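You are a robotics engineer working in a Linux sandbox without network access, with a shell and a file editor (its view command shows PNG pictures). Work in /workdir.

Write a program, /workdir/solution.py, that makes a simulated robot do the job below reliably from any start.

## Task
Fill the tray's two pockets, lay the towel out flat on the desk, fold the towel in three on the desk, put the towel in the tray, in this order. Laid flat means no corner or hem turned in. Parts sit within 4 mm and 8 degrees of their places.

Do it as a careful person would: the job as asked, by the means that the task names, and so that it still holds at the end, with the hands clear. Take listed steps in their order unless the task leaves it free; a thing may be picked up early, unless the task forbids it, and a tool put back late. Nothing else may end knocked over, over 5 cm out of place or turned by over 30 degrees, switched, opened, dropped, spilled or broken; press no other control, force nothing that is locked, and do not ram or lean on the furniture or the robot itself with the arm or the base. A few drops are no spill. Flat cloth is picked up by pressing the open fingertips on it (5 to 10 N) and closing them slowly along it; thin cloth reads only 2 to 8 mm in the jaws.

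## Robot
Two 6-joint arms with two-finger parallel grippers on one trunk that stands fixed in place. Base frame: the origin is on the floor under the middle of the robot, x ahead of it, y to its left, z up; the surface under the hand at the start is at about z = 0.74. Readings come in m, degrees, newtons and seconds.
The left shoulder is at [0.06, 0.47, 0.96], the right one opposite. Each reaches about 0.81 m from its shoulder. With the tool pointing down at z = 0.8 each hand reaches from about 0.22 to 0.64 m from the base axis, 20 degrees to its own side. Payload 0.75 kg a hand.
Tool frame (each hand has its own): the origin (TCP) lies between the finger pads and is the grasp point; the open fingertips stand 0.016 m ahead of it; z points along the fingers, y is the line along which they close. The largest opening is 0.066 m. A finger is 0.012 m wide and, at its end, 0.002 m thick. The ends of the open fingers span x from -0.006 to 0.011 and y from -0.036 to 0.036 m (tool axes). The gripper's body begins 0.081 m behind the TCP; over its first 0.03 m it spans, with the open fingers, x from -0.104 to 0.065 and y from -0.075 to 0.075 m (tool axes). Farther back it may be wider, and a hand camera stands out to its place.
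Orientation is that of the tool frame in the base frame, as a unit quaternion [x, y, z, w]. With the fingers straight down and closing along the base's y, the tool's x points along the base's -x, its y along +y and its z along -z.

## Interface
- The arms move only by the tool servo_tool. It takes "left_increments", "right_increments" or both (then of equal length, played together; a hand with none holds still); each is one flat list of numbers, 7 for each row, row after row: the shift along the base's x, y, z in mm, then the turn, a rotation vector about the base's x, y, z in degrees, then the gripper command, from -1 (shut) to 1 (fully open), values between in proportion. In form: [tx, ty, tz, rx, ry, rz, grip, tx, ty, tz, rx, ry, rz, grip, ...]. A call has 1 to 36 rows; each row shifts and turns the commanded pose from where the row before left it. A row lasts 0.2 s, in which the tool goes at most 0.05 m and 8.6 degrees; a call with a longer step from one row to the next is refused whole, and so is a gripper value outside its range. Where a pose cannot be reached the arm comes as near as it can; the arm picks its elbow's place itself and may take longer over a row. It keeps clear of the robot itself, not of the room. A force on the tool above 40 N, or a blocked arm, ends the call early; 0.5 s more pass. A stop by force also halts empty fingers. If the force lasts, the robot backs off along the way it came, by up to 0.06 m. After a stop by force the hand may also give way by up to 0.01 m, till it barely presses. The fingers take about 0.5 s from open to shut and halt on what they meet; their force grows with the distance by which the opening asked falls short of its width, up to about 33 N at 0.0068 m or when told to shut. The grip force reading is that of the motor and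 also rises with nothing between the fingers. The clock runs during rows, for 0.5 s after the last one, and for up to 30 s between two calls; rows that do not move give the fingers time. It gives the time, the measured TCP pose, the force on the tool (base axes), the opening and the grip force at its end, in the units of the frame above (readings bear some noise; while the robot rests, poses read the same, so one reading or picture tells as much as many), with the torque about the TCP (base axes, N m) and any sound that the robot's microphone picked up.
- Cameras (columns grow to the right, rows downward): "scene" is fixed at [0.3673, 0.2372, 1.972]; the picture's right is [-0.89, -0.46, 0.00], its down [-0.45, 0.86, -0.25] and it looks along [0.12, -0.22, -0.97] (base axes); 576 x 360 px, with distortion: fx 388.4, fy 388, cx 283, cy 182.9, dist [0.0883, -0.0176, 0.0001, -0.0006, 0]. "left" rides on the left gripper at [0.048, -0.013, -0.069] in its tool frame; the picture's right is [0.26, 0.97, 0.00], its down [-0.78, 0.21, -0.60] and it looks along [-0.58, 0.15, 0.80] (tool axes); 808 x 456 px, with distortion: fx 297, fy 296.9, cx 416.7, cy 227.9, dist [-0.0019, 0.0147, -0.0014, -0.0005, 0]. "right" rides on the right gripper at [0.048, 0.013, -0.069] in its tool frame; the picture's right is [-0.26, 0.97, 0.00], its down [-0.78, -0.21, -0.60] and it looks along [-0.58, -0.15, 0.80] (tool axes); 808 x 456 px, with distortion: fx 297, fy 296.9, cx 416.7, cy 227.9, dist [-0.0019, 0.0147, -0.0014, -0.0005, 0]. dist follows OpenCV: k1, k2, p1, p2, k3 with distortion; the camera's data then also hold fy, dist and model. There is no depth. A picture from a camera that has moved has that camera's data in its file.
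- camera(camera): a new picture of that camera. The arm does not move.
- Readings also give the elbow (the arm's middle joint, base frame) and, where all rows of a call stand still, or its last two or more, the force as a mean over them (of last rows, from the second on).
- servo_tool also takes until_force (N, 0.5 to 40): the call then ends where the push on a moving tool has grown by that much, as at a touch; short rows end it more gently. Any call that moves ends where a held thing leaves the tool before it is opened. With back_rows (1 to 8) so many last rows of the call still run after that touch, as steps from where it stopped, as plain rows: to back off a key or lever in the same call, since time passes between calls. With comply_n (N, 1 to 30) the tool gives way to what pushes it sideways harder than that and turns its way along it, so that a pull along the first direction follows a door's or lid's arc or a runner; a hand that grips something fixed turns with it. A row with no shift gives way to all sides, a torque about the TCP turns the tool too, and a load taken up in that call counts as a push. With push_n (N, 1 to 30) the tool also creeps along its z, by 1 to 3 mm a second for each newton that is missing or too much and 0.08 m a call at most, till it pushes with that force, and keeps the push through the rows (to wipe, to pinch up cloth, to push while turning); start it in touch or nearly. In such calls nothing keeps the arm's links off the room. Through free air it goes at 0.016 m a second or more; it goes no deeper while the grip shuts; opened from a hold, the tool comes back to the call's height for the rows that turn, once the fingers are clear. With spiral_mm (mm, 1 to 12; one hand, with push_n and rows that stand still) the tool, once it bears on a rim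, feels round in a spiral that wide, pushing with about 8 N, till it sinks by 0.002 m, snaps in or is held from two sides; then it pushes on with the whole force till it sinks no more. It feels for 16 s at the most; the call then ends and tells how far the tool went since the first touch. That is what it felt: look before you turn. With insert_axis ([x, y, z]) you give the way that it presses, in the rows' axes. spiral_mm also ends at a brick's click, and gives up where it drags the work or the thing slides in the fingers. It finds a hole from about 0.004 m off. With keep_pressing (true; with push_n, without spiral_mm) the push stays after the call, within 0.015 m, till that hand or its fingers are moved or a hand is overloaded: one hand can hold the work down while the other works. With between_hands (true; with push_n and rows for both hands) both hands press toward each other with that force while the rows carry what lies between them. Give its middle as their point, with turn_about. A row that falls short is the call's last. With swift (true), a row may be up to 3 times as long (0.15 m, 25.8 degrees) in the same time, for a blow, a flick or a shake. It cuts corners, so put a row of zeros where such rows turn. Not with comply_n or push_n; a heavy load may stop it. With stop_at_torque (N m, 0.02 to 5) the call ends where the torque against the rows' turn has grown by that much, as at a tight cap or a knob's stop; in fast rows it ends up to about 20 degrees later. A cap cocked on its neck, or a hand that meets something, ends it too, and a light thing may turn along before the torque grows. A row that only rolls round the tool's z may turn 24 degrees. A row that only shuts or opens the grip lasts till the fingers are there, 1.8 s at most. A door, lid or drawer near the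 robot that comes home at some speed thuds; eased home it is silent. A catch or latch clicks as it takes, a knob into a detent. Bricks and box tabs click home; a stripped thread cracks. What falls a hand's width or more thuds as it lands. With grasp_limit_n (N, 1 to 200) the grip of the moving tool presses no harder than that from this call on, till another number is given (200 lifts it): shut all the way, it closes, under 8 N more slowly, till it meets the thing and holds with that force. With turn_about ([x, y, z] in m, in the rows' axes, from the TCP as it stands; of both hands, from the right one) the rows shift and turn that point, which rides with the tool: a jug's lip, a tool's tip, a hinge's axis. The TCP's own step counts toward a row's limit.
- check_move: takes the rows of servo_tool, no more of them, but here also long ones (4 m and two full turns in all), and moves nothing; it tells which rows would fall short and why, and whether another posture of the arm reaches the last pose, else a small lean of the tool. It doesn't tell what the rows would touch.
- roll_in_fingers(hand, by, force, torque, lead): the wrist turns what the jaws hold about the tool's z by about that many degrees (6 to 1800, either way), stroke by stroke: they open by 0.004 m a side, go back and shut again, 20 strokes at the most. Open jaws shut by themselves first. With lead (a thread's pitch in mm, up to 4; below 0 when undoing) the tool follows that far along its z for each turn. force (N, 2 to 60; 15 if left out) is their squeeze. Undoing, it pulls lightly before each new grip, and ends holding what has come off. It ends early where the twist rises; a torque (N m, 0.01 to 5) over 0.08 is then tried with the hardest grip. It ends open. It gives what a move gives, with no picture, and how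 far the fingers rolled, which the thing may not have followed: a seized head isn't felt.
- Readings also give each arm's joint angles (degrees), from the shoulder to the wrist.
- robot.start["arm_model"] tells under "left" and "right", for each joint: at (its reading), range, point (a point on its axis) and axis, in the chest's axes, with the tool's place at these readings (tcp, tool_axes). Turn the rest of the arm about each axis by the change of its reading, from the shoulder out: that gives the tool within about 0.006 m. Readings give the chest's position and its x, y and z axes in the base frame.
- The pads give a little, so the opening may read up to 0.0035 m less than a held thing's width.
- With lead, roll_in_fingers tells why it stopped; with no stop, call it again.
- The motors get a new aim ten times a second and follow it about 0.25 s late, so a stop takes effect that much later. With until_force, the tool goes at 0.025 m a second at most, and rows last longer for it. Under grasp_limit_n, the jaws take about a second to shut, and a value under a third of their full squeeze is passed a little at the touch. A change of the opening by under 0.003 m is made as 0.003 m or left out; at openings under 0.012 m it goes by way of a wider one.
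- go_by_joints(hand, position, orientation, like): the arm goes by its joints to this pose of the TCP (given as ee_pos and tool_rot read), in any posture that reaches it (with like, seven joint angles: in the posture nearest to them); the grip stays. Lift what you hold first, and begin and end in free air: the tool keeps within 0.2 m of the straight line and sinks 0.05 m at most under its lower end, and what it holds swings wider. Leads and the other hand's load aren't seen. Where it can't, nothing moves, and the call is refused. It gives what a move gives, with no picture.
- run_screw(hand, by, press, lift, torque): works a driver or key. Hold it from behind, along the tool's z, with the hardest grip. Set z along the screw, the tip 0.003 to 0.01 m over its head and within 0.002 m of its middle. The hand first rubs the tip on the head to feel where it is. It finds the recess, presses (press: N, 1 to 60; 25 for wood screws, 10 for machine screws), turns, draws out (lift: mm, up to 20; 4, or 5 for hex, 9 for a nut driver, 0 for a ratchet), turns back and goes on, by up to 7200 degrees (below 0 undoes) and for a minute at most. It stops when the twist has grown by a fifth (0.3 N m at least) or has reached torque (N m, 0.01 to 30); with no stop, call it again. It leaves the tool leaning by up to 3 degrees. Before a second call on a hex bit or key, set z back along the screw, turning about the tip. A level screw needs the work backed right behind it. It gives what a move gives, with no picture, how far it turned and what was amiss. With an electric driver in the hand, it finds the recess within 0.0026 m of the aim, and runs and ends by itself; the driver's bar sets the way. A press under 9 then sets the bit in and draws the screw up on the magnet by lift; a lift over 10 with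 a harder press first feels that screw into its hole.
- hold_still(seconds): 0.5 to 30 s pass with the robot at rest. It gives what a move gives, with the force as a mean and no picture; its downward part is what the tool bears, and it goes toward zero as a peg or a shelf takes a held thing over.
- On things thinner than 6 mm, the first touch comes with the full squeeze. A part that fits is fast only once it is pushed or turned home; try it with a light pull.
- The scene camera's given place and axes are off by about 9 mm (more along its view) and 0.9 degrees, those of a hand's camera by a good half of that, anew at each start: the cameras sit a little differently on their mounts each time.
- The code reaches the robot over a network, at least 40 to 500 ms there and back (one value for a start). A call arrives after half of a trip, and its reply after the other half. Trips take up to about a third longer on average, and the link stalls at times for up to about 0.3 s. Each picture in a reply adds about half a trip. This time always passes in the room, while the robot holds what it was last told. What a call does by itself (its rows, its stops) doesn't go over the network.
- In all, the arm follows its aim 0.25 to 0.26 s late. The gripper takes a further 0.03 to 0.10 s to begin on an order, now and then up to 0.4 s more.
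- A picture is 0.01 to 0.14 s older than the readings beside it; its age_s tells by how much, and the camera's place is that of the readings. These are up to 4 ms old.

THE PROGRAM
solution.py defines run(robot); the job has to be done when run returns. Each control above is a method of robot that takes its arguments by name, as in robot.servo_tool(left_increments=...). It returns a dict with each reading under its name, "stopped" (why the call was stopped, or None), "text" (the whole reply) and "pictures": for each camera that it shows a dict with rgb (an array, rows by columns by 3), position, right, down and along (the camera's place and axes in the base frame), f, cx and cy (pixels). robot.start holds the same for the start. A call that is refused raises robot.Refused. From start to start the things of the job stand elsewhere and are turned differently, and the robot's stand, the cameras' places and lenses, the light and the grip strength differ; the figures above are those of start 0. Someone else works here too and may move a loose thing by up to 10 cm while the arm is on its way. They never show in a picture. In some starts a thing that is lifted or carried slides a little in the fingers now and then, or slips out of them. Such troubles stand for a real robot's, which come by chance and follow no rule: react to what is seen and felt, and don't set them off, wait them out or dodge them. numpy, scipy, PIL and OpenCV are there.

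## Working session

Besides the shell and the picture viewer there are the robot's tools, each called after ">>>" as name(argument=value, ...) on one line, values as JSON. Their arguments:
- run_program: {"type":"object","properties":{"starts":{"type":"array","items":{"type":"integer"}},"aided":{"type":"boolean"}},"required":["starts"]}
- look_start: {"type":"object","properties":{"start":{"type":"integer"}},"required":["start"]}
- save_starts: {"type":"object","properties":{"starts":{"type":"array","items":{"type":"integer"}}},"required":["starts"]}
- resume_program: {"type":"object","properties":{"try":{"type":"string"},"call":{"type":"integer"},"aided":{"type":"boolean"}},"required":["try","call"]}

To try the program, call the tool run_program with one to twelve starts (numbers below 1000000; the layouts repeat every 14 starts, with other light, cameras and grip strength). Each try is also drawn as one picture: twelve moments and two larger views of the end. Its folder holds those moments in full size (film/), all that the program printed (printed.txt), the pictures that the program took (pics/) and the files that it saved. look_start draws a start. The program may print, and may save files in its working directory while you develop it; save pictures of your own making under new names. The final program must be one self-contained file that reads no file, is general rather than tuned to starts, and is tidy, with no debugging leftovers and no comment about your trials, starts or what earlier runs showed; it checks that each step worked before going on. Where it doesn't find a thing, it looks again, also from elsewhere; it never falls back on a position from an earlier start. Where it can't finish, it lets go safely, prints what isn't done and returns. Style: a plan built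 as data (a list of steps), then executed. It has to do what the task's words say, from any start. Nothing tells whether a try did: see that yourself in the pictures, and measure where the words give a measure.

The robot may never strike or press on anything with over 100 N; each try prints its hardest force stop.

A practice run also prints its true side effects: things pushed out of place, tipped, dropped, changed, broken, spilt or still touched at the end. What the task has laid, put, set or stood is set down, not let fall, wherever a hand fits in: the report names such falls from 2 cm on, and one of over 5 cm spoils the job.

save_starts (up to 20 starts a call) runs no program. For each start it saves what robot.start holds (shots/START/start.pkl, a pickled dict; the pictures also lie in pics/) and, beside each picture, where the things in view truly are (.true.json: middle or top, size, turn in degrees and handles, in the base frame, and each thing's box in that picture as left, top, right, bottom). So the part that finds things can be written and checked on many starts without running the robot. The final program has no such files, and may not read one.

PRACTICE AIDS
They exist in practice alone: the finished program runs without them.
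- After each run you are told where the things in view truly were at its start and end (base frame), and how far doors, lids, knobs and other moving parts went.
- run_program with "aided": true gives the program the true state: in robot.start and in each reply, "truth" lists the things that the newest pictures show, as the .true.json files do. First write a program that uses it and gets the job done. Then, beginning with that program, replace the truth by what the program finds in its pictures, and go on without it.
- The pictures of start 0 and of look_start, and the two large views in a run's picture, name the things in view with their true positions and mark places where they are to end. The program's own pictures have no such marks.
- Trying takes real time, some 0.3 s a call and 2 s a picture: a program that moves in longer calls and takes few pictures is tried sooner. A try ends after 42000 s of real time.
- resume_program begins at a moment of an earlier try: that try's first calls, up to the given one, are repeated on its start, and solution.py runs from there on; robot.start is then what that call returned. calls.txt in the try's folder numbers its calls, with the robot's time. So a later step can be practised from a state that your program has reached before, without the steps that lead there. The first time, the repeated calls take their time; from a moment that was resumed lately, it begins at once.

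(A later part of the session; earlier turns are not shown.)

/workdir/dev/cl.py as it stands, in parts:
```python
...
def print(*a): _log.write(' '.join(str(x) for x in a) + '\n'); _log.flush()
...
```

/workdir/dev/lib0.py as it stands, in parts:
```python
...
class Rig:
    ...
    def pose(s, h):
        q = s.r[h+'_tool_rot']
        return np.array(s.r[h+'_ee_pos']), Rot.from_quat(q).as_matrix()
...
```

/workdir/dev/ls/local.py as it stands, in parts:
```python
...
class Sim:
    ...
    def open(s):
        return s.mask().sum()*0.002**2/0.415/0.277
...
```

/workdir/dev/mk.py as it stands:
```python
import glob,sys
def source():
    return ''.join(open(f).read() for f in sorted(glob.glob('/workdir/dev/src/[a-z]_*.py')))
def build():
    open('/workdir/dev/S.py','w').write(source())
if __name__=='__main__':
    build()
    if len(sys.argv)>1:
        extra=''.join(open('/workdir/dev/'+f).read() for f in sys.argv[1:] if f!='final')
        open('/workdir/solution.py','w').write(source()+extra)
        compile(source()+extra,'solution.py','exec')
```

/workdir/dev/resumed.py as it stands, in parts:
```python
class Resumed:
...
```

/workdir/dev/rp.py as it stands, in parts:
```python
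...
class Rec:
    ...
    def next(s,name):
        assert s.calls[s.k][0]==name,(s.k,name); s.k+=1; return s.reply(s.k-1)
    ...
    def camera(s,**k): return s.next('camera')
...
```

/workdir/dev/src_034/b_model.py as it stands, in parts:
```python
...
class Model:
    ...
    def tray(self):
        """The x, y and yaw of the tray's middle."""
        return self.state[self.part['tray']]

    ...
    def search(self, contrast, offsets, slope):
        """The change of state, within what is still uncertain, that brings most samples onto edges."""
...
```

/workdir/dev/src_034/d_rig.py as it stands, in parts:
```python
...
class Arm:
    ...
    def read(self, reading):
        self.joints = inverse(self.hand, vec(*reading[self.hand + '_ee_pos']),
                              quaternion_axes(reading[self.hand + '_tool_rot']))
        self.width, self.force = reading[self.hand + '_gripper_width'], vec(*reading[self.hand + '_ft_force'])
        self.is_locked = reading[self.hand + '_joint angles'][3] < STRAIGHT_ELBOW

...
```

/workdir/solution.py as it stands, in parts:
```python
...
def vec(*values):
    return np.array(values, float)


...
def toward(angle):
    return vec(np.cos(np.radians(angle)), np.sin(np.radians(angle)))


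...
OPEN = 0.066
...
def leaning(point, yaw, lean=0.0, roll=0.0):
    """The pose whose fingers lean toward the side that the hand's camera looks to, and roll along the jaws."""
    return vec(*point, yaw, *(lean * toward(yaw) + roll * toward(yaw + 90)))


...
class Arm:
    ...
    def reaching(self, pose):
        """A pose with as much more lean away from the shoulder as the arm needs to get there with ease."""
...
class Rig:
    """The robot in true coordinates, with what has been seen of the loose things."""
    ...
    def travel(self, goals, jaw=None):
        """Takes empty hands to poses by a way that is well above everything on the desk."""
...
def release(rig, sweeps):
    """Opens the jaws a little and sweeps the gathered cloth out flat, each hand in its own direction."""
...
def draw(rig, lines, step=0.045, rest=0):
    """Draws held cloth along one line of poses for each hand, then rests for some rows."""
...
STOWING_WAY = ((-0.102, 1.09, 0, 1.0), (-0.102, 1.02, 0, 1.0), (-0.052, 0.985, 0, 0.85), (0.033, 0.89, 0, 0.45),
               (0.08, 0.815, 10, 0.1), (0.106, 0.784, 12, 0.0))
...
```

```bash
cd /workdir && cat dev/resumed.py; cat dev/rp.py; sed -n 1,120p dev/src/b_model.py; sed -n 192,202p runs/034_start198/calls.txt; sed -n 189,198p runs/034_start203/calls.txt; grep -l "neatly" runs/*/printed.txt runs/*/log.txt 2>/dev/null
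```

```text
class Resumed:
    def __init__(s, robot):
        s.robot = robot; s.Refused = robot.Refused
        s.start = dict(robot.hold_still(seconds=0.5)); s.start['pictures'] = {h: robot.camera(camera=h)['pictures'][h] for h in HANDS}
    def __getattr__(s, n): return getattr(s.robot, n)
# replay helpers: recorded calls + pictures of a run
import pickle,glob,json,cv2,numpy as np,sys,os,copy
sys.path.insert(0,'/workdir/dev')
import mk; mk.build()
from S import *
import S
np.set_printoptions(precision=3,suppress=True,linewidth=200)
class Rec:
    def __init__(s,run):
        s.dir='/workdir/runs/'+run; L=pickle.load(open(s.dir+'/log.pkl','rb')); s.calls=L['calls']; s.views=L['views']
        files=sorted(glob.glob(s.dir+'/pics/*.png'),key=lambda f:int(os.path.basename(f).split('_')[0]))
        s.start=dict(L['start']); s.start['pictures']={}
        off=len(files)-sum(c[0]=="camera" for c in s.calls)
        for f in files[:off]:
            n=f[:-4].split('_')[-1]; p=json.load(open(f[:-4]+'.json')); p['rgb']=cv2.imread(f)[...,::-1]; s.start['pictures'][n]=p
        s.files=dict(zip([k for k,c in enumerate(s.calls) if c[0]=='camera'],files[off:])); s.k=0
    class Refused(Exception): pass
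    def reply(s,k):
        r=dict(s.calls[k][2])
        if k in s.files:
            n=s.calls[k][1]['camera']; assert n in s.files[k]
            r['pictures']={n:dict(r['pictures'][n],rgb=cv2.imread(s.files[k])[...,::-1])}
        return r
    def next(s,name):
        assert s.calls[s.k][0]==name,(s.k,name); s.k+=1; return s.reply(s.k-1)
    def servo_tool(s,**k): return s.next('servo_tool')
    def camera(s,**k): return s.next('camera')
    def hold_still(s,**k): return s.next('hold_still')
    def model_at(s,v):
        m=Model(s.start); m.state=v['state'].copy(); m.cov=v['cov'].astype(float); m.cov=(m.cov+m.cov.T)/2+1e-11*np.eye(len(m.cov)); m.gain=dict(s.gains()); return m
    def gains(s):
        if not hasattr(s,"_g"):
            s._g={}
            for v in s.views:
                if v["name"] not in s._g:
                    m=Model(s.start); m.state=v["state"].copy(); m.view(v["name"],s.reply(v["call"]-1)["pictures"][v["name"]],*((v["arms"][v["name"]][1],v["width"]) if v["name"] in HANDS else ())); s._g.update(m.gain)
        return s._g
    def view(s,call,m=None):
        "view whose camera call has number `call` (1-based, as in log.txt)"
        v=next(v for v in s.views if v['call']==call); m=m or s.model_at(v)
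        return m,m.view(v["name"],s.reply(call-1)["pictures"][v["name"]],*((v["arms"][v["name"]][1],v["width"]) if v["name"] in HANDS else ()))
    def truth(s,call,name): return next((t for t in s.calls[call-1][2].get('truth') or [] if name in t['name']),None)


# ---------------------------------------------------------------- the tray and the fingers

# In the tray's own frame x runs from the pocket block toward the towel's bay.
TRAY_HALF = vec(0.2, 0.1)
TRAY_WALL = 0.006
RIM_Z, BLOCK_Z, POCKET_EDGE_Z, TRAY_FLOOR_Z = 0.774, 0.7665, 0.7647, 0.745
BLOCK_END = -0.128
ROUND_POCKET, ROUND_POCKET_RADIUS = vec(-0.161, 0.048), 0.022
SLOT, SLOT_HALF = vec(-0.161, -0.038), vec(0.0152, 0.036)

# A finger's outline in the tool frame, from its outer root over its tip to its inner root,
# with y counted outward from the pad.
FINGER = np.array([[16.8, 16.2, -20.0], [9.6, 0.25, 15.5], [-0.2, -0.1, 14.7], [-12.4, 3.2, -20.0]]) / 1000

ON_DESK, ON_TRAY, ON_TOOL = range(3)


def edge(frame, start, end, light, count):
    """Samples of an edge: rows of (frame, point, point a little along, point a little to the light side)."""
    start, end = vec(*start), vec(*end)
    points = start + np.linspace(0.04, 0.96, count)[:, None] * (end - start)
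    return np.c_[np.full(count, frame), points, points + 1e-4 * unit(end - start), points + 1e-4 * vec(*light)]


def box_side(frame, centre, half, axis, sign, z, light, count):
    out = np.eye(2)[axis] * sign
    middle, along = centre + out * half, np.eye(2)[1 - axis] * half
    return edge(frame, (*(middle - along), z), (*(middle + along), z), (*(out * light), 0), count)


def tray_edges(eye):
    """The tray's edges between light and dark wood, as seen from a point of its own frame."""
    edges = []
    block = vec((BLOCK_END - TRAY_HALF[0] + TRAY_WALL) / 2, 0)
    block_half = vec(BLOCK_END - block[0], TRAY_HALF[1] - TRAY_WALL)
    close = norm(eye - vec(*block, BLOCK_Z)) < 0.5
    for axis in (0, 1):
        for sign in (-1, 1):
            outside = sign * eye[axis] > TRAY_HALF[axis]
            edges.append(box_side(ON_TRAY, 0, TRAY_HALF, axis, sign, DESK_Z if outside else RIM_Z, 1, 20 + 14 * axis))
            outside = sign * (eye[axis] - block[axis]) > block_half[axis]
            if (axis, sign) == (0, 1):
                edges.append(box_side(ON_TRAY, block, block_half, axis, sign, BLOCK_Z, -1, 20))
            elif close:
                edges.append(box_side(ON_TRAY, block, block_half, axis, sign, RIM_Z if outside else BLOCK_Z,
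                                      -1, 20 - 13 * axis))
            if close:
                edges.append(box_side(ON_TRAY, SLOT, SLOT_HALF, axis, sign, POCKET_EDGE_Z, 1, 10 - 5 * axis))
    for angle in range(0, 360 * int(close), 18):
        point = ROUND_POCKET + ROUND_POCKET_RADIUS * toward(angle)
        edges.append(edge(ON_TRAY, (*point, POCKET_EDGE_Z), (*(point + 1e-4 * toward(angle + 90)), POCKET_EDGE_Z),
                          (*toward(angle), 0), 1))
    return np.concatenate(edges)


def finger_outlines(width):
    return [(FINGER + vec(0, width / 2, 0)) * vec(1, sign, 1) for sign in (-1, 1)]


def finger_edges(width):
    edges = []
    for sign, (root, outer, inner, heel) in zip((-1, 1), finger_outlines(width)):
        edges += [edge(ON_TOOL, outer, root, (1, 0, 0), 12), edge(ON_TOOL, outer, inner, (0, 0, 1), 5),
                  edge(ON_TOOL, inner, heel, (-1, -sign, 0), 12)]
    return np.concatenate(edges)


# ---------------------------------------------------------------- calibration

DESK_COLOUR = vec(200, 155, 85)
CLIPPED = 248  # red above this is overexposed; it is then reckoned from green and blue as for the desk and its sheen


def wood_lightness(rgb):
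    return np.log(np.maximum(rgb[..., 0] + rgb[..., 1] - 1.5 * rgb[..., 2], 0) + 15)


@dataclass
class View:
    """A picture, white-balanced, with the calibrated camera and tool pose that belong to it."""
    name: str
    rgb: np.ndarray
    clipped: np.ndarray
    raw: Camera
    joints: np.ndarray
    width: float
    camera: Camera = None
    tool: tuple = None
    hidden: np.ndarray = None


class Model:
    """Estimates the errors of arms and cameras and the places of desk and tray from edges in pictures.

    An arm has six joint offsets, a shift, and a turn and a shift of its camera's mount. The
    last six numbers of the state are the small errors of one picture alone.
    """
    ARM = [0.6, 0.3, 0.3, 2.5, 2.5, 2.5] + [0.008] * 3 + [0.6] * 3 + [0.005] * 3
    SPREADS = {'left': ARM, 'right': ARM, 'scene': [0.7] * 3 + [0.007] * 3, 'desk': [0.015, 0.015, 0.002, 0.002],
               'tray': [0.01, 0.01, 2.0], 'picture': [0.12] * 3 + [0.0004] * 3}

    def __init__(self, start):
        ends = np.cumsum([len(s) for s in self.SPREADS.values()])
        self.part = {name: np.arange(end - len(s), end) for (name, s), end in zip(self.SPREADS.items(), ends)}
        self.scale = np.concatenate(list(self.SPREADS.values()))
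        self.state = np.zeros(len(self.scale))
        self.cov = np.diag(self.scale ** 2)
        self.gain = {}
        self.random = np.random.default_rng(0)
        self.mount = {}
        for hand in HANDS:
            camera, axes = Camera.of(start['pictures'][hand]), quaternion_axes(start[hand + '_tool_rot'])
            self.mount[hand] = (axes.T @ (camera.place - start[hand + '_ee_pos']), axes.T @ camera.axes)

    @property
    def desk(self):
        """The near right and the far left corner of the desk's top."""
        middle, half = self.state[self.part['desk']].reshape(2, 2)
192 342.4 s servo_tool
193 343.4 s servo_tool
194 346.5 s servo_tool
195 349.4 s servo_tool
196 349.6 s camera
197 354.7 s servo_tool
198 359.0 s servo_tool
199 361.3 s servo_tool
200 367.5 s servo_tool
201 367.7 s camera
202 369.5 s servo_tool
189 318.8 s servo_tool
190 321.8 s servo_tool
191 324.4 s servo_tool
192 324.5 s camera
193 330.0 s servo_tool
194 334.2 s servo_tool
195 341.0 s servo_tool
196 347.2 s servo_tool
197 347.3 s camera
198 349.0 s servo_tool
runs/022_start127/printed.txt
runs/022_start134/printed.txt
runs/023_start14000/printed.txt
runs/034_start198/printed.txt
runs/034_start203/printed.txt
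runs/017_start61/log.txt
runs/017_start63/log.txt
runs/018_start72/log.txt
runs/018_start73/log.txt
runs/018_start75/log.txt
runs/018_start76/log.txt
runs/018_start78/log.txt
runs/018_start79/log.txt
runs/019_start87/log.txt
runs/019_start89/log.txt
runs/020_start111/log.txt
runs/021_start115/log.txt
```

```bash
cd /workdir && cat > dev/x9.py <<'EOF'

# stow harness: resume where the towel hangs at rest over the tray
WAY = STOWING_WAY
FILM = True
def run(robot):
    rig = Rig(Resumed(robot)); arm = rig.arms['right']; arm.jaw = 0.0
    p0 = arm.pose.copy(); x0, z0 = STOWING_WAY[0][:2]
    print('pose', p0, 'width', arm.width)
    def tw():
        r = robot.camera(camera='left'); t = next((t for t in r.get('truth') or [] if 'towel' in t['name']), None)
        return t and (t['lies_open'], t['top_z'], np.array(t['own_corners']).round(3).tolist())
    line = [p0 + vec(x - x0, 0, z - z0, 0, tilt, 0) for x, z, tilt, _ in WAY]
    if FILM:
        fine = [line[1]] + [q for a, b in zip(line[1:], line[2:]) for q in ((a + b) / 2, b)]
        for q in fine:
            draw(rig, {'right': [q]}, step=0.025); print((q - p0).round(3), tw())
    else:
        draw(rig, {'right': line[1:]}, step=0.025); print('held', tw())
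    release(rig, {'right': 0.7 * toward(0)})
    print('released', tw())
    rig.travel({'right': arm.reaching(leaning((p0[0] + 0.102 + 0.09, p0[1] + 0.04, 1.05), -90, -20))}, OPEN)
    r = robot.camera(camera='right')
    for t in r.get('truth') or []:
        if 'towel' in t['name']: print('END', t['lies_open'], t['top_z'], np.array(t['own_corners']).round(3).tolist())
        if 'gift' in t['name']: print('tray', t['centre'])
EOF
python3 dev/mk.py resumed.py x9.py && tail -3 solution.py
```

```text
    for t in r.get('truth') or []:
        if 'towel' in t['name']: print('END', t['lies_open'], t['top_z'], np.array(t['own_corners']).round(3).tolist())
        if 'gift' in t['name']: print('tray', t['centre'])
```

>>> resume_program(try="034_start198", call=197, aided=true)

```text
start 198: the program ran to its end; ended at 378 s after 25 calls; force stops 0; side effects: none; picture: runs/035_start198/film.png
truly, at the start (base frame, m): bath salts jar middle [0.344, 0.301, 0.773], turned 113.0 degrees; wrapped soap middle [0.343, 0.421, 0.765], turned -51.0 degrees; towel middle [0.55, 0.367, 0.759], its own corners [[0.528, 0.442, 0.743], [0.452, 0.323, 0.743], [0.695, 0.299, 0.743], [0.498, 0.439, 0.76]], 31% lying open; desk top [0.499, 0.01, 0.74], turned -90.0 degrees; tray top [0.478, -0.335, 0.745], turned -90.0 degrees; gift tray middle [0.445, -0.335, 0.757], turned -90.0 degrees
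truly, at the end (base frame, m): bath salts jar middle [0.285, -0.287, 0.778], turned 73.0 degrees; wrapped soap middle [0.285, -0.374, 0.77], turned -90.0 degrees; towel middle [0.489, -0.309, 0.756], its own corners [[0.616, -0.251, 0.778], [0.346, -0.276, 0.752], [0.351, -0.396, 0.756], [0.615, -0.371, 0.772]], 35% lying open; desk top [0.499, 0.01, 0.74], turned -90.0 degrees; tray top [0.478, -0.335, 0.745], turned -90.0 degrees; gift tray middle [0.445, -0.335, 0.757], turned -90.0 degrees
pose [ 0.3399     -0.2952      1.0957     92.10682095 -2.8423222   0.3528558 ] width 0.009
[ 0.    0.   -0.07  0.    0.    0.  ] (0.09, 1.048, [[0.333, -0.247, 1.036], [0.326, -0.289, 0.768], [0.274, -0.39, 0.799], [0.361, -0.357, 1.048]])
[ 0.025  0.    -0.088  0.     0.     0.   ] (0.11, 1.03, [[0.361, -0.244, 1.017], [0.343, -0.28, 0.748], [0.28, -0.39, 0.798], [0.39, -0.353, 1.029]])
[ 0.05   0.    -0.105  0.     0.     0.   ] (0.09, 1.01, [[0.384, -0.243, 0.999], [0.343, -0.279, 0.75], [0.357, -0.396, 0.752], [0.417, -0.35, 1.007]])
[ 0.093  0.    -0.153  0.     0.     0.   ] (0.15, 0.965, [[0.43, -0.244, 0.953], [0.344, -0.277, 0.752], [0.352, -0.397, 0.751], [0.463, -0.35, 0.962]])
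[ 0.135  0.    -0.2    0.     0.     0.   ] (0.19, 0.916, [[0.471, -0.246, 0.905], [0.345, -0.276, 0.752], [0.352, -0.397, 0.756], [0.505, -0.352, 0.912]])
[ 0.159  0.    -0.238  0.     5.     0.   ] (0.23, 0.882, [[0.493, -0.246, 0.87], [0.345, -0.276, 0.752], [0.352, -0.397, 0.756], [0.526, -0.351, 0.882]])
[ 0.182  0.    -0.275  0.    10.     0.   ] (0.26, 0.845, [[0.516, -0.249, 0.836], [0.346, -0.276, 0.752], [0.352, -0.396, 0.756], [0.55, -0.346, 0.845]])
[ 0.195  0.    -0.291  0.    11.     0.   ] (0.27, 0.829, [[0.533, -0.25, 0.821], [0.346, -0.276, 0.752], [0.352, -0.396, 0.756], [0.563, -0.347, 0.829]])
[ 0.208  0.    -0.306  0.    12.     0.   ] (0.29, 0.82, [[0.549, -0.256, 0.811], [0.346, -0.276, 0.752], [0.352, -0.396, 0.756], [0.564, -0.354, 0.82]])
released (0.35, 0.794, [[0.616, -0.251, 0.778], [0.346, -0.276, 0.752], [0.351, -0.396, 0.756], [0.615, -0.371, 0.772]])
END 0.35 0.794 [[0.616, -0.251, 0.778], [0.346, -0.276, 0.752], [0.351, -0.396, 0.756], [0.615, -0.371, 0.772]]
tray [0.445, -0.335, 0.757]
```

```bash
cd /workdir; ls runs/035_start198/pics | grep png | tr '\n' ' '; cat > dev/sf.py <<'EOF'
# sf.py run : side film of a stow harness run
import sys,glob,os,cv2,numpy as np
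fs=sorted(glob.glob('/workdir/runs/'+sys.argv[1]+'/pics/*.png'),key=lambda f:int(os.path.basename(f).split('_')[0]))
L=[f for f in fs if 'left' in f][1:]; R=[f for f in fs if 'right' in f][-1]
tiles=[cv2.resize(cv2.imread(f)[100:330,330:560][::-1],None,fx=1.6,fy=1.6,interpolation=cv2.INTER_CUBIC) for f in L]+[cv2.resize(cv2.imread(R)[40:340,250:550],(368,368),interpolation=cv2.INTER_CUBIC)]
while len(tiles)%4: tiles.append(tiles[0]*0)
cv2.imwrite('/workdir/dev/v.png',np.vstack([np.hstack(tiles[i:i+4]) for i in range(0,len(tiles),4)]))
EOF
python3 dev/sf.py 035_start198
```

```text
236_left.png 237_right.png 239_left.png 241_left.png 243_left.png 245_left.png 247_left.png 249_left.png 251_left.png 253_left.png 255_left.png 257_left.png 260_right.png 
```

View /workdir/dev/v.png

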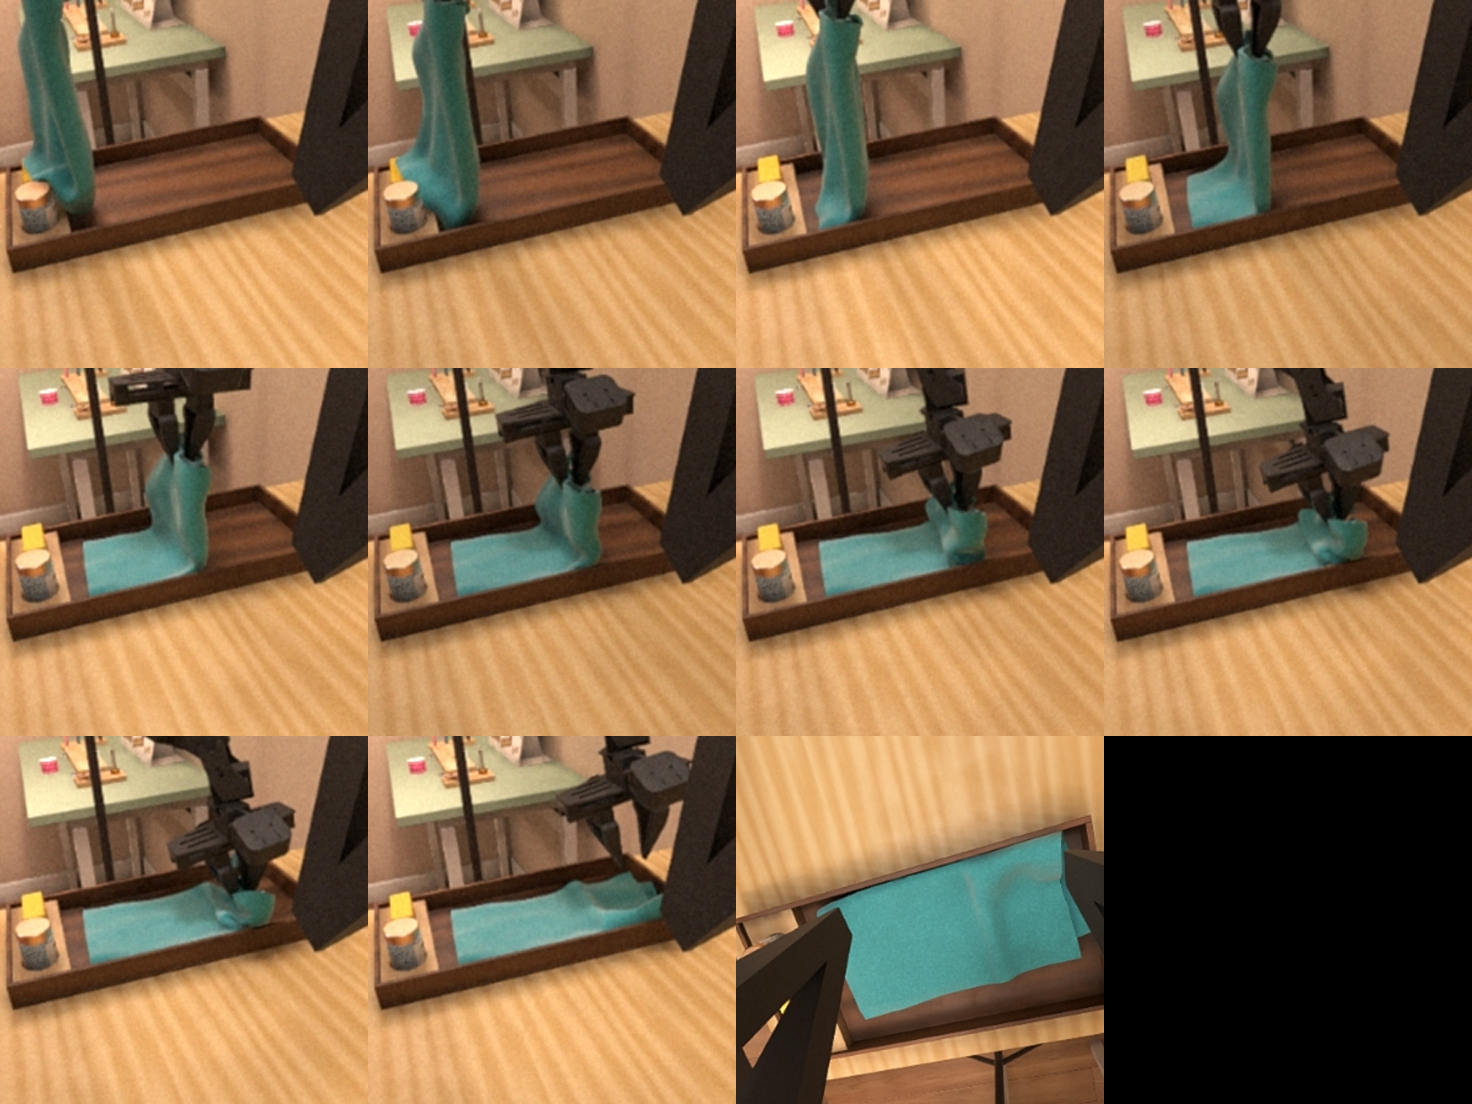

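```bash
cd /workdir && for r in 018 019 020 021; do f=$(ls runs/${r}_start*/solution.py | head -1); grep -A1 "^STOWING_WAY\|^END_DEPTH" $f | grep -v "^--" | cut -c1-150; done; grep -h "silhouette.*right\|lies_in_tray" runs/021_start115/log.txt | cut -c1-330
```

```text
END_DEPTH = 0.047
SHOWING, WATCHING = leaning((0.33, -0.15, 1.09), 0), leaning((0.33, 0.14, 1.05), -90, 25)
STOWING_WAY = ((-0.1, 1.09, 0, 1.0), (-0.1, 1.02, 0, 1.0), (-0.05, 0.985, 0, 0.85), (0.035, 0.89, 0, 0.45),
               (0.085, 0.815, 10, 0.1), (0.112, 0.784, 12, 0.0))
END_DEPTH = 0.047
SHOWING = leaning((0.33, -0.15, 1.09), 0)
STOWING_WAY = ((-0.1, 1.09, 0, 1.0), (-0.1, 1.02, 0, 1.0), (-0.05, 0.985, 0, 0.85), (0.035, 0.89, 0, 0.45),
               (0.085, 0.815, 10, 0.1), (0.112, 0.784, 12, 0.0))
END_DEPTH = 0.047
SHOWING = leaning((0.33, -0.15, 1.09), 0)
STOWING_WAY = ((-0.1, 1.09, 0, 1.0), (-0.1, 1.02, 0, 1.0), (-0.05, 0.985, 0, 0.85), (0.035, 0.89, 0, 0.45),
               (0.082, 0.815, 10, 0.1), (0.108, 0.784, 12, 0.0))
END_DEPTH = 0.047
SHOWING = leaning((0.33, -0.15, 1.09), 0)
STOWING_WAY = ((-0.1, 1.09, 0, 1.0), (-0.1, 1.02, 0, 1.0), (-0.05, 0.985, 0, 0.85), (0.035, 0.89, 0, 0.45),
               (0.082, 0.815, 10, 0.1), (0.108, 0.784, 12, 0.0))
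 608.0 #311   < silhouette  right = arr L 0.268 w 6.6 hand [ 0.337 -0.142  1.094] corners-hand [[0.039, -0.035, -0.005], [0.011, -0.028, -0.26], [-0.115, -0.039, -0.225], [-0.042, -0.022, 0.025]] [0.0s]
 627.7 #318  < lies_in_tray  = False rim [-0.111 -0.074] [0.171 0.094] TRUE [[-0.092, -0.078], [0.161, -0.053], [0.156, 0.068], [-0.108, 0.073]] [0.6s]
```

```bash
cd /workdir && cat > dev/t110.py <<'EOF'
import glob,re,numpy as np,ast
rows=[]
for f in sorted(glob.glob('/workdir/runs/01[89]_start*/log.txt')+glob.glob('/workdir/runs/02[01]_start*/log.txt')):
    L=None;last_out=None
    for l in open(f):
        m=re.search(r'silhouette  right = arr L ([\d.]+) w ([\d.]+) hand (\[.*?\]) corners-hand (\[\[.*?\]\])',l)
        if m: L=float(m[1]); w=float(m[2]); ch=np.array(ast.literal_eval(m[4]))
        if 'outline' in l: last_out=l
        if 'TOWEL' in l: tw=l
        m=re.search(r'lies_in_tray  = (\w+) .*TRUE (\[\[.*?\]\])',l)
        if m and L:
            c=np.array(ast.literal_eval(m[2])); x=np.sort(c[:,0]); top=re.search(r'top ([\d.]+)',tw)[1]; st=re.search(r'stray (\d+)',last_out)
            low=np.sort(ch[:,2])
            rows.append((L,f.split('/')[3],w,low[:2].mean(),low[2:].mean(),m[1],x[:2].mean(),x[2:].mean(),x[2:].mean()-x[:2].mean(),top,st and st[1])); L=None
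for r in sorted(rows,key=lambda r:-r[3]): print('L %.3f %-13s w %4.1f low %.3f up %.3f %-5s near %.3f far %.3f ext %.3f top %s stray %s'%r)
EOF
python3 dev/t110.py
```

```text
L 0.310 019_start81   w  7.2 low -0.231 up 0.012 True  near -0.091 far 0.182 ext 0.273 top 0.771 stray 12
L 0.290 021_start120  w  8.6 low -0.234 up 0.009 True  near -0.101 far 0.170 ext 0.271 top 0.77 stray 8
L 0.254 019_start88   w  7.2 low -0.237 up 0.010 True  near -0.087 far 0.182 ext 0.270 top 0.774 stray 10
L 0.260 021_start119  w  8.1 low -0.238 up 0.008 True  near -0.108 far 0.164 ext 0.272 top 0.779 stray 16
L 0.282 020_start106  w 11.3 low -0.238 up 0.008 True  near -0.076 far 0.187 ext 0.264 top 0.784 stray 18
L 0.298 020_start105  w 10.8 low -0.239 up 0.010 True  near -0.096 far 0.180 ext 0.276 top 0.769 stray 14
L 0.286 021_start114  w  9.7 low -0.239 up 0.013 True  near -0.097 far 0.173 ext 0.270 top 0.771 stray 13
L 0.312 021_start123  w  8.9 low -0.240 up 0.011 True  near -0.090 far 0.180 ext 0.270 top 0.769 stray 9
L 0.288 019_start93   w  9.6 low -0.241 up 0.009 True  near -0.087 far 0.186 ext 0.274 top 0.773 stray 9
L 0.248 020_start108  w 11.2 low -0.242 up 0.012 True  near -0.104 far 0.169 ext 0.273 top 0.771 stray 6
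L 0.268 021_start115  w  6.6 low -0.242 up 0.010 False near -0.100 far 0.159 ext 0.259 top 0.786 stray 23
L 0.282 021_start125  w  9.4 low -0.242 up 0.009 True  near -0.099 far 0.173 ext 0.272 top 0.769 stray 12
L 0.246 020_start110  w 10.9 low -0.243 up 0.013 True  near -0.099 far 0.172 ext 0.271 top 0.775 stray 12
L 0.274 021_start118  w 10.3 low -0.244 up 0.005 True  near -0.096 far 0.173 ext 0.268 top 0.776 stray 17
L 0.272 021_start113  w  8.6 low -0.244 up 0.005 True  near -0.106 far 0.169 ext 0.276 top 0.766 stray 11
L 0.274 021_start116  w 10.9 low -0.245 up 0.007 True  near -0.096 far 0.176 ext 0.272 top 0.767 stray 14
L 0.274 020_start109  w 10.8 low -0.246 up 0.020 True  near -0.091 far 0.179 ext 0.270 top 0.777 stray 10
L 0.260 019_start85   w 10.8 low -0.246 up 0.004 True  near -0.092 far 0.180 ext 0.272 top 0.772 stray 17
L 0.258 019_start89   w 10.9 low -0.246 up 0.012 False near -0.089 far 0.186 ext 0.275 top 0.771 stray 27
L 0.290 019_start84   w  6.6 low -0.247 up 0.013 True  near -0.111 far 0.162 ext 0.272 top 0.772 stray 10
L 0.244 020_start103  w 10.5 low -0.247 up 0.010 True  near -0.090 far 0.181 ext 0.271 top 0.771 stray 8
L 0.260 020_start107  w  9.7 low -0.248 up 0.018 True  near -0.102 far 0.166 ext 0.268 top 0.771 stray 18
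L 0.284 019_start87   w  9.2 low -0.249 up 0.003 False near -0.104 far 0.169 ext 0.273 top 0.773 stray 22
L 0.294 021_start122  w 13.9 low -0.249 up 0.000 True  near -0.095 far 0.176 ext 0.271 top 0.773 stray 12
L 0.260 019_start94   w 11.2 low -0.249 up 0.019 True  near -0.101 far 0.171 ext 0.271 top 0.772 stray 11
L 0.252 021_start117  w  8.6 low -0.249 up 0.003 True  near -0.090 far 0.179 ext 0.270 top 0.769 stray 24
L 0.274 021_start121  w 11.1 low -0.250 up 0.009 True  near -0.095 far 0.178 ext 0.273 top 0.768 stray 13
L 0.280 020_start111  w  9.9 low -0.254 up 0.002 False near -0.099 far 0.167 ext 0.266 top 0.791 stray 20
L 0.322 019_start83   w  7.1 low -0.256 up 0.004 True  near -0.115 far 0.156 ext 0.271 top 0.779 stray 12
```

```bash
cd /workdir && cat > dev/x9.py <<'EOF'

# stow harness: resume where the towel hangs at rest over the tray
def run(robot):
    rig = Rig(Resumed(robot)); arm = rig.arms['right']; arm.jaw = 0.0
    p0 = arm.pose.copy(); x0, z0 = X0, 1.09
    def truth(cam, name): return next((t for t in robot.camera(camera=cam).get('truth') or [] if name in t['name']), None)
    def tw():
        t = truth('left', 'towel')
        return t and (t['lies_open'], t['top_z'], np.array(t['own_corners']).round(3).tolist())
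    c = np.array(truth('left', 'towel')['own_corners']); c = c[np.argsort(c[:, 2])]; skew = c[:2, 1].mean() - c[2:, 1].mean()
    print('width', arm.width, 'skew %.3f' % skew, 'hang %.3f' % (p0[2] - c[:2, 2].mean()))
    line = [p0 + vec(x - x0, (1 - h) * skew, z - z0, 0, tilt, 0) for x, z, tilt, h in WAY]
    if FILM:
        fine = [line[1]] + [q for a, b in zip(line[1:], line[2:]) for q in ((a + b) / 2, b)]
        for q in fine:
            draw(rig, {'right': [q]}, step=0.025); tw()
    else:
        draw(rig, {'right': line[1:]}, step=0.025); tw()
    release(rig, {'right': SWEEP * toward(0)}); tw()
    rig.travel({'right': arm.reaching(leaning((p0[0] + 0.102 + 0.09, p0[1] + 0.0, 1.05), -90, -20))}, OPEN)
    T = {t['name']: t for t in robot.camera(camera='right').get('truth') or []}
    t = T['towel']; tray = next(v for k, v in T.items() if 'gift' in k)
    print('END open', t['lies_open'], 'top', t['top_z'], (np.array(t['own_corners']) - vec(*tray['centre'][:2], 0)).round(3).tolist())
EOF
cat > dev/sv.py <<'EOF'
# sv.py variant [film] [x0]
import sys,os
V={'0':('((-0.102,1.09,0,1.0),(-0.102,1.02,0,1.0),(-0.052,0.985,0,0.85),(0.033,0.89,0,0.45),(0.08,0.815,10,0.1),(0.106,0.784,12,0.0))',0.7),
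   'A':('((-0.102,1.09,0,1.0),(-0.102,1.02,0,1.0),(-0.052,0.985,0,0.85),(0.048,0.89,0,0.45),(0.108,0.82,10,0.1),(0.12,0.784,12,0.0))',0.7),
   'B':('((-0.102,1.09,0,1.0),(-0.102,1.02,0,1.0),(-0.052,0.985,0,0.85),(0.055,0.89,0,0.45),(0.122,0.82,10,0.1),(0.13,0.784,12,0.0))',0.5),
}
exec(open('/workdir/dev/sv_more.py').read() if os.path.exists('/workdir/dev/sv_more.py') else '')
w,s=V[sys.argv[1]]
open('/workdir/dev/x9v.py','w').write('\nWAY=%s\nSWEEP=%s\nFILM=%s\nX0=%s\n'%(w,s,'film' in sys.argv,-0.1 if 'old' in sys.argv else -0.102))
os.system('cd /workdir && python3 dev/mk.py resumed.py x9v.py x9.py')
EOF
python3 dev/sv.py A film
```

```text
(no output)
```

>>> resume_program(try="034_start198", call=197, aided=true)

```text
start 198: the program ran to its end; ended at 378 s after 26 calls; force stops 0; side effects: none; picture: runs/036_start198/film.png
truly, at the start (base frame, m): bath salts jar middle [0.344, 0.301, 0.773], turned 113.0 degrees; wrapped soap middle [0.343, 0.421, 0.765], turned -51.0 degrees; towel middle [0.55, 0.367, 0.759], its own corners [[0.528, 0.442, 0.743], [0.452, 0.323, 0.743], [0.695, 0.299, 0.743], [0.498, 0.439, 0.76]], 31% lying open; desk top [0.499, 0.01, 0.74], turned -90.0 degrees; tray top [0.478, -0.335, 0.745], turned -90.0 degrees; gift tray middle [0.445, -0.335, 0.757], turned -90.0 degrees
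truly, at the end (base frame, m): bath salts jar middle [0.285, -0.287, 0.778], turned 73.0 degrees; wrapped soap middle [0.285, -0.374, 0.77], turned -90.0 degrees; towel middle [0.486, -0.332, 0.754], its own corners [[0.624, -0.284, 0.758], [0.348, -0.276, 0.753], [0.341, -0.399, 0.757], [0.612, -0.411, 0.779]], 36% lying open; desk top [0.499, 0.01, 0.74], turned -90.0 degrees; tray top [0.478, -0.335, 0.745], turned -90.0 degrees; gift tray middle [0.445, -0.335, 0.757], turned -90.0 degrees
width 0.009 skew -0.041 hang 0.250
END open 0.36 top 0.779 [[0.179, 0.051, 0.758], [-0.097, 0.059, 0.753], [-0.104, -0.064, 0.757], [0.167, -0.076, 0.779]]
```

```bash
cd /workdir; python3 dev/sf.py $(ls runs | tail -1)
```

```text
(no output)
```

View /workdir/dev/v.png

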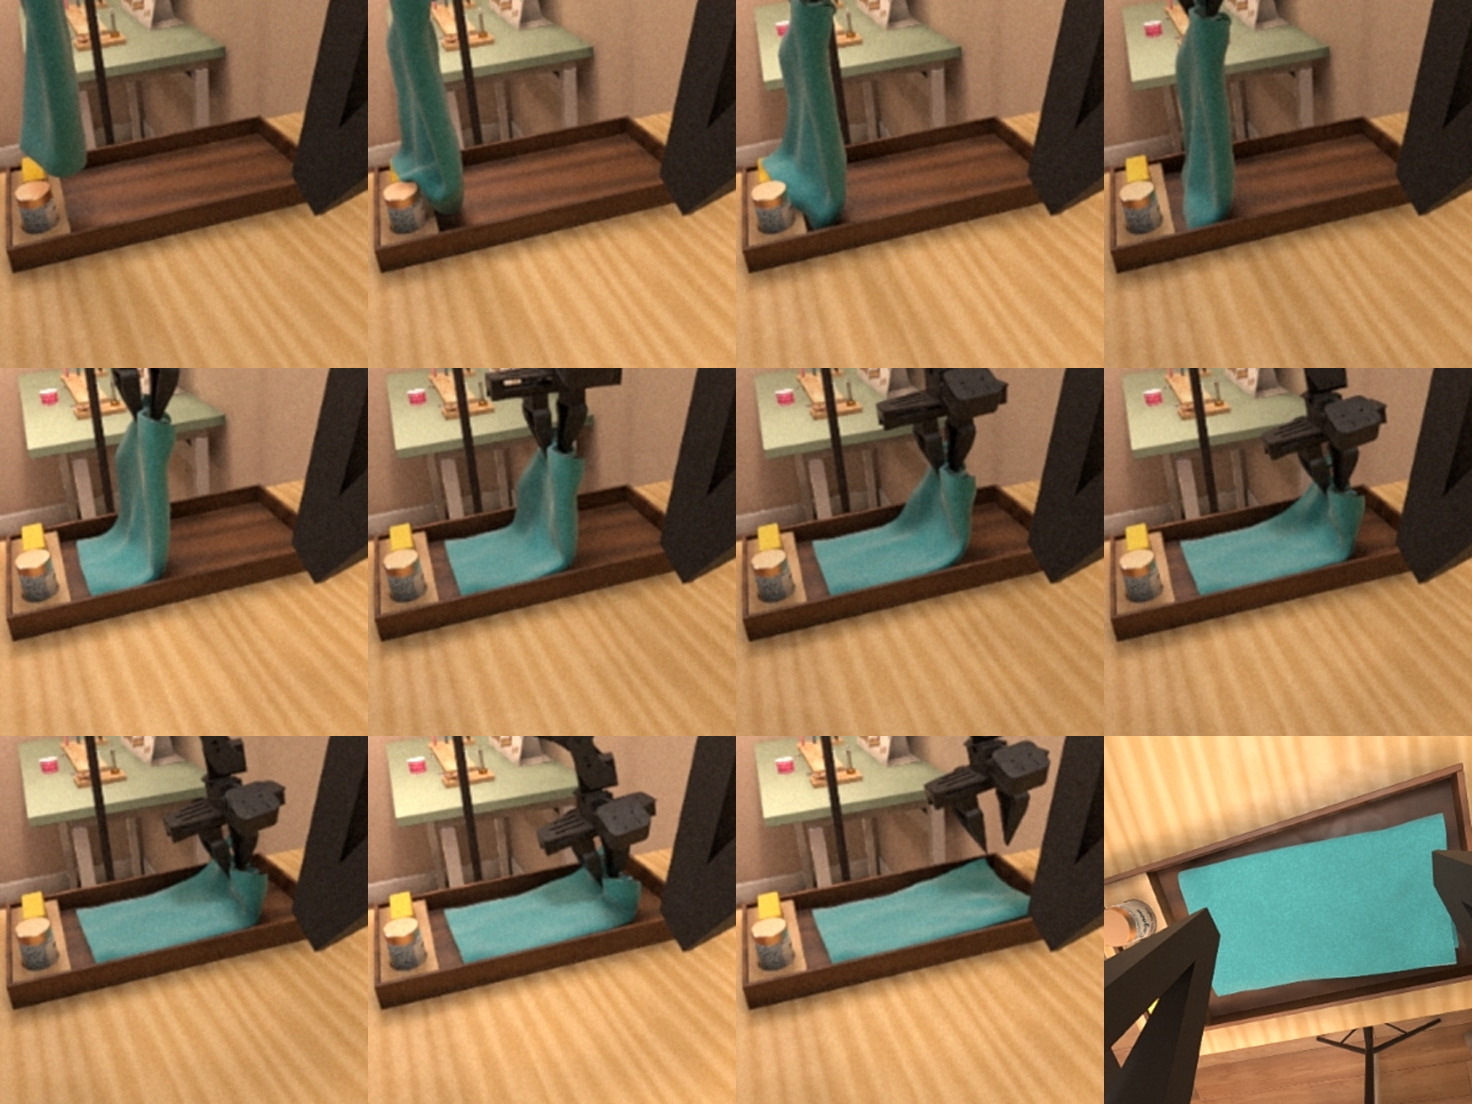

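```bash
cd /workdir && python3 dev/sv.py B
```

```text
(no output)
```

>>> resume_program(try="034_start198", call=197, aided=true)

```text
start 198: the program ran to its end; ended at 370 s after 10 calls; force stops 0; side effects: none; picture: runs/037_start198/film.png
truly, at the start (base frame, m): bath salts jar middle [0.344, 0.301, 0.773], turned 113.0 degrees; wrapped soap middle [0.343, 0.421, 0.765], turned -51.0 degrees; towel middle [0.55, 0.367, 0.759], its own corners [[0.528, 0.442, 0.743], [0.452, 0.323, 0.743], [0.695, 0.299, 0.743], [0.498, 0.439, 0.76]], 31% lying open; desk top [0.499, 0.01, 0.74], turned -90.0 degrees; tray top [0.478, -0.335, 0.745], turned -90.0 degrees; gift tray middle [0.445, -0.335, 0.757], turned -90.0 degrees
truly, at the end (base frame, m): bath salts jar middle [0.285, -0.287, 0.778], turned 73.0 degrees; wrapped soap middle [0.285, -0.374, 0.77], turned -90.0 degrees; towel middle [0.487, -0.333, 0.754], its own corners [[0.625, -0.286, 0.758], [0.352, -0.284, 0.753], [0.333, -0.395, 0.749], [0.603, -0.417, 0.777]], 37% lying open; desk top [0.499, 0.01, 0.74], turned -90.0 degrees; tray top [0.478, -0.335, 0.745], turned -90.0 degrees; gift tray middle [0.445, -0.335, 0.757], turned -90.0 degrees
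width 0.009 skew -0.041 hang 0.250
END open 0.37 top 0.777 [[0.18, 0.049, 0.758], [-0.093, 0.051, 0.753], [-0.112, -0.06, 0.749], [0.158, -0.082, 0.777]]
```

```bash
cd /workdir && python3 dev/sv.py A
```

```text
(no output)
```

>>> resume_program(try="034_start198", call=197, aided=true)

```text
start 198: the program ran to its end; ended at 370 s after 10 calls; force stops 0; side effects: none; picture: runs/038_start198/film.png
truly, at the start (base frame, m): bath salts jar middle [0.344, 0.301, 0.773], turned 113.0 degrees; wrapped soap middle [0.343, 0.421, 0.765], turned -51.0 degrees; towel middle [0.55, 0.367, 0.759], its own corners [[0.528, 0.442, 0.743], [0.452, 0.323, 0.743], [0.695, 0.299, 0.743], [0.498, 0.439, 0.76]], 31% lying open; desk top [0.499, 0.01, 0.74], turned -90.0 degrees; tray top [0.478, -0.335, 0.745], turned -90.0 degrees; gift tray middle [0.445, -0.335, 0.757], turned -90.0 degrees
truly, at the end (base frame, m): bath salts jar middle [0.285, -0.287, 0.778], turned 73.0 degrees; wrapped soap middle [0.285, -0.374, 0.77], turned -90.0 degrees; towel middle [0.484, -0.333, 0.754], its own corners [[0.612, -0.281, 0.757], [0.35, -0.285, 0.753], [0.325, -0.395, 0.748], [0.597, -0.422, 0.766]], 37% lying open; desk top [0.499, 0.01, 0.74], turned -90.0 degrees; tray top [0.478, -0.335, 0.745], turned -90.0 degrees; gift tray middle [0.445, -0.335, 0.757], turned -90.0 degrees
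width 0.009 skew -0.041 hang 0.250
END open 0.37 top 0.774 [[0.167, 0.054, 0.757], [-0.095, 0.05, 0.753], [-0.12, -0.06, 0.748], [0.152, -0.087, 0.766]]
```

>>> resume_program(try="034_start203", call=193, aided=true)

```text
start 203: the program ran to its end; ended at 345 s after 10 calls; force stops 0; side effects: none; picture: runs/039_start203/film.png
truly, at the start (base frame, m): bath salts jar middle [0.226, 0.287, 0.773], turned -133.0 degrees; wrapped soap middle [0.308, 0.324, 0.765], turned -34.0 degrees; towel middle [0.487, 0.305, 0.76], its own corners [[0.51, 0.372, 0.743], [0.387, 0.316, 0.743], [0.574, 0.177, 0.743], [0.484, 0.396, 0.76]], 29% lying open; desk top [0.449, 0.01, 0.74], turned -90.0 degrees; tray top [0.428, -0.335, 0.745], turned -90.0 degrees; gift tray middle [0.395, -0.335, 0.757], turned -90.0 degrees
truly, at the end (base frame, m): bath salts jar middle [0.234, -0.288, 0.778], turned 157.0 degrees; wrapped soap middle [0.235, -0.372, 0.77], turned -90.0 degrees; towel middle [0.452, -0.346, 0.758], its own corners [[0.568, -0.286, 0.763], [0.323, -0.303, 0.76], [0.308, -0.42, 0.752], [0.567, -0.418, 0.772]], 34% lying open; desk top [0.449, 0.01, 0.74], turned -90.0 degrees; tray top [0.428, -0.335, 0.745], turned -90.0 degrees; gift tray middle [0.395, -0.335, 0.757], turned -90.0 degrees
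width 0.0091 skew -0.029 hang 0.248
END open 0.34 top 0.789 [[0.173, 0.049, 0.763], [-0.072, 0.032, 0.76], [-0.087, -0.085, 0.752], [0.172, -0.083, 0.772]]
```

```bash
cd /workdir; for r in 019_start81 019_start88 021_start120 020_start106 021_start115 020_start111 019_start87 019_start89 021_start117; do echo $r $(grep -n "silhouette  right" runs/$r/log.txt | head -1 | awk '{print $2,$3}') $(grep -c "silhouette  right" runs/$r/log.txt); done; sed -n 311,318p runs/021_start115/calls.txt
```

```text
019_start81 374.8 #189 1
019_start88 416.5 #235 1
021_start120 422.0 #209 1
020_start106 363.0 #200 1
021_start115 608.0 #311 1
020_start111 731.1 #357 1
019_start87 467.8 #248 1
019_start89 643.7 #344 1
021_start117 360.6 #196 1
311 608.1 s camera
312 613.2 s servo_tool
313 617.5 s servo_tool
314 619.5 s servo_tool
315 625.8 s servo_tool
316 625.9 s camera
317 627.7 s servo_tool
318 627.9 s camera
```

```bash
cd /workdir && ls dev/final_034.py && python3 dev/sv.py B film
```

```text
dev/final_034.py
```

>>> resume_program(try="034_start203", call=193, aided=true)

```text
start 203: the program ran to its end; ended at 351 s after 26 calls; force stops 0; side effects: none; picture: runs/040_start203/film.png
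truly, at the start (base frame, m): bath salts jar middle [0.226, 0.287, 0.773], turned -133.0 degrees; wrapped soap middle [0.308, 0.324, 0.765], turned -34.0 degrees; towel middle [0.487, 0.305, 0.76], its own corners [[0.51, 0.372, 0.743], [0.387, 0.316, 0.743], [0.574, 0.177, 0.743], [0.484, 0.396, 0.76]], 29% lying open; desk top [0.449, 0.01, 0.74], turned -90.0 degrees; tray top [0.428, -0.335, 0.745], turned -90.0 degrees; gift tray middle [0.395, -0.335, 0.757], turned -90.0 degrees
truly, at the end (base frame, m): bath salts jar middle [0.234, -0.288, 0.778], turned 157.0 degrees; wrapped soap middle [0.235, -0.372, 0.77], turned -90.0 degrees; towel middle [0.46, -0.345, 0.757], its own corners [[0.583, -0.289, 0.784], [0.329, -0.284, 0.755], [0.312, -0.415, 0.761], [0.576, -0.421, 0.794]], 35% lying open; desk top [0.449, 0.01, 0.74], turned -90.0 degrees; tray top [0.428, -0.335, 0.745], turned -90.0 degrees; gift tray middle [0.395, -0.335, 0.757], turned -90.0 degrees
width 0.0091 skew -0.029 hang 0.248
END open 0.35 top 0.794 [[0.188, 0.046, 0.784], [-0.066, 0.051, 0.755], [-0.083, -0.08, 0.761], [0.181, -0.086, 0.794]]
```

```bash
cd /workdir; python3 dev/sf.py $(ls runs | tail -1)
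```

```text
(no output)
```

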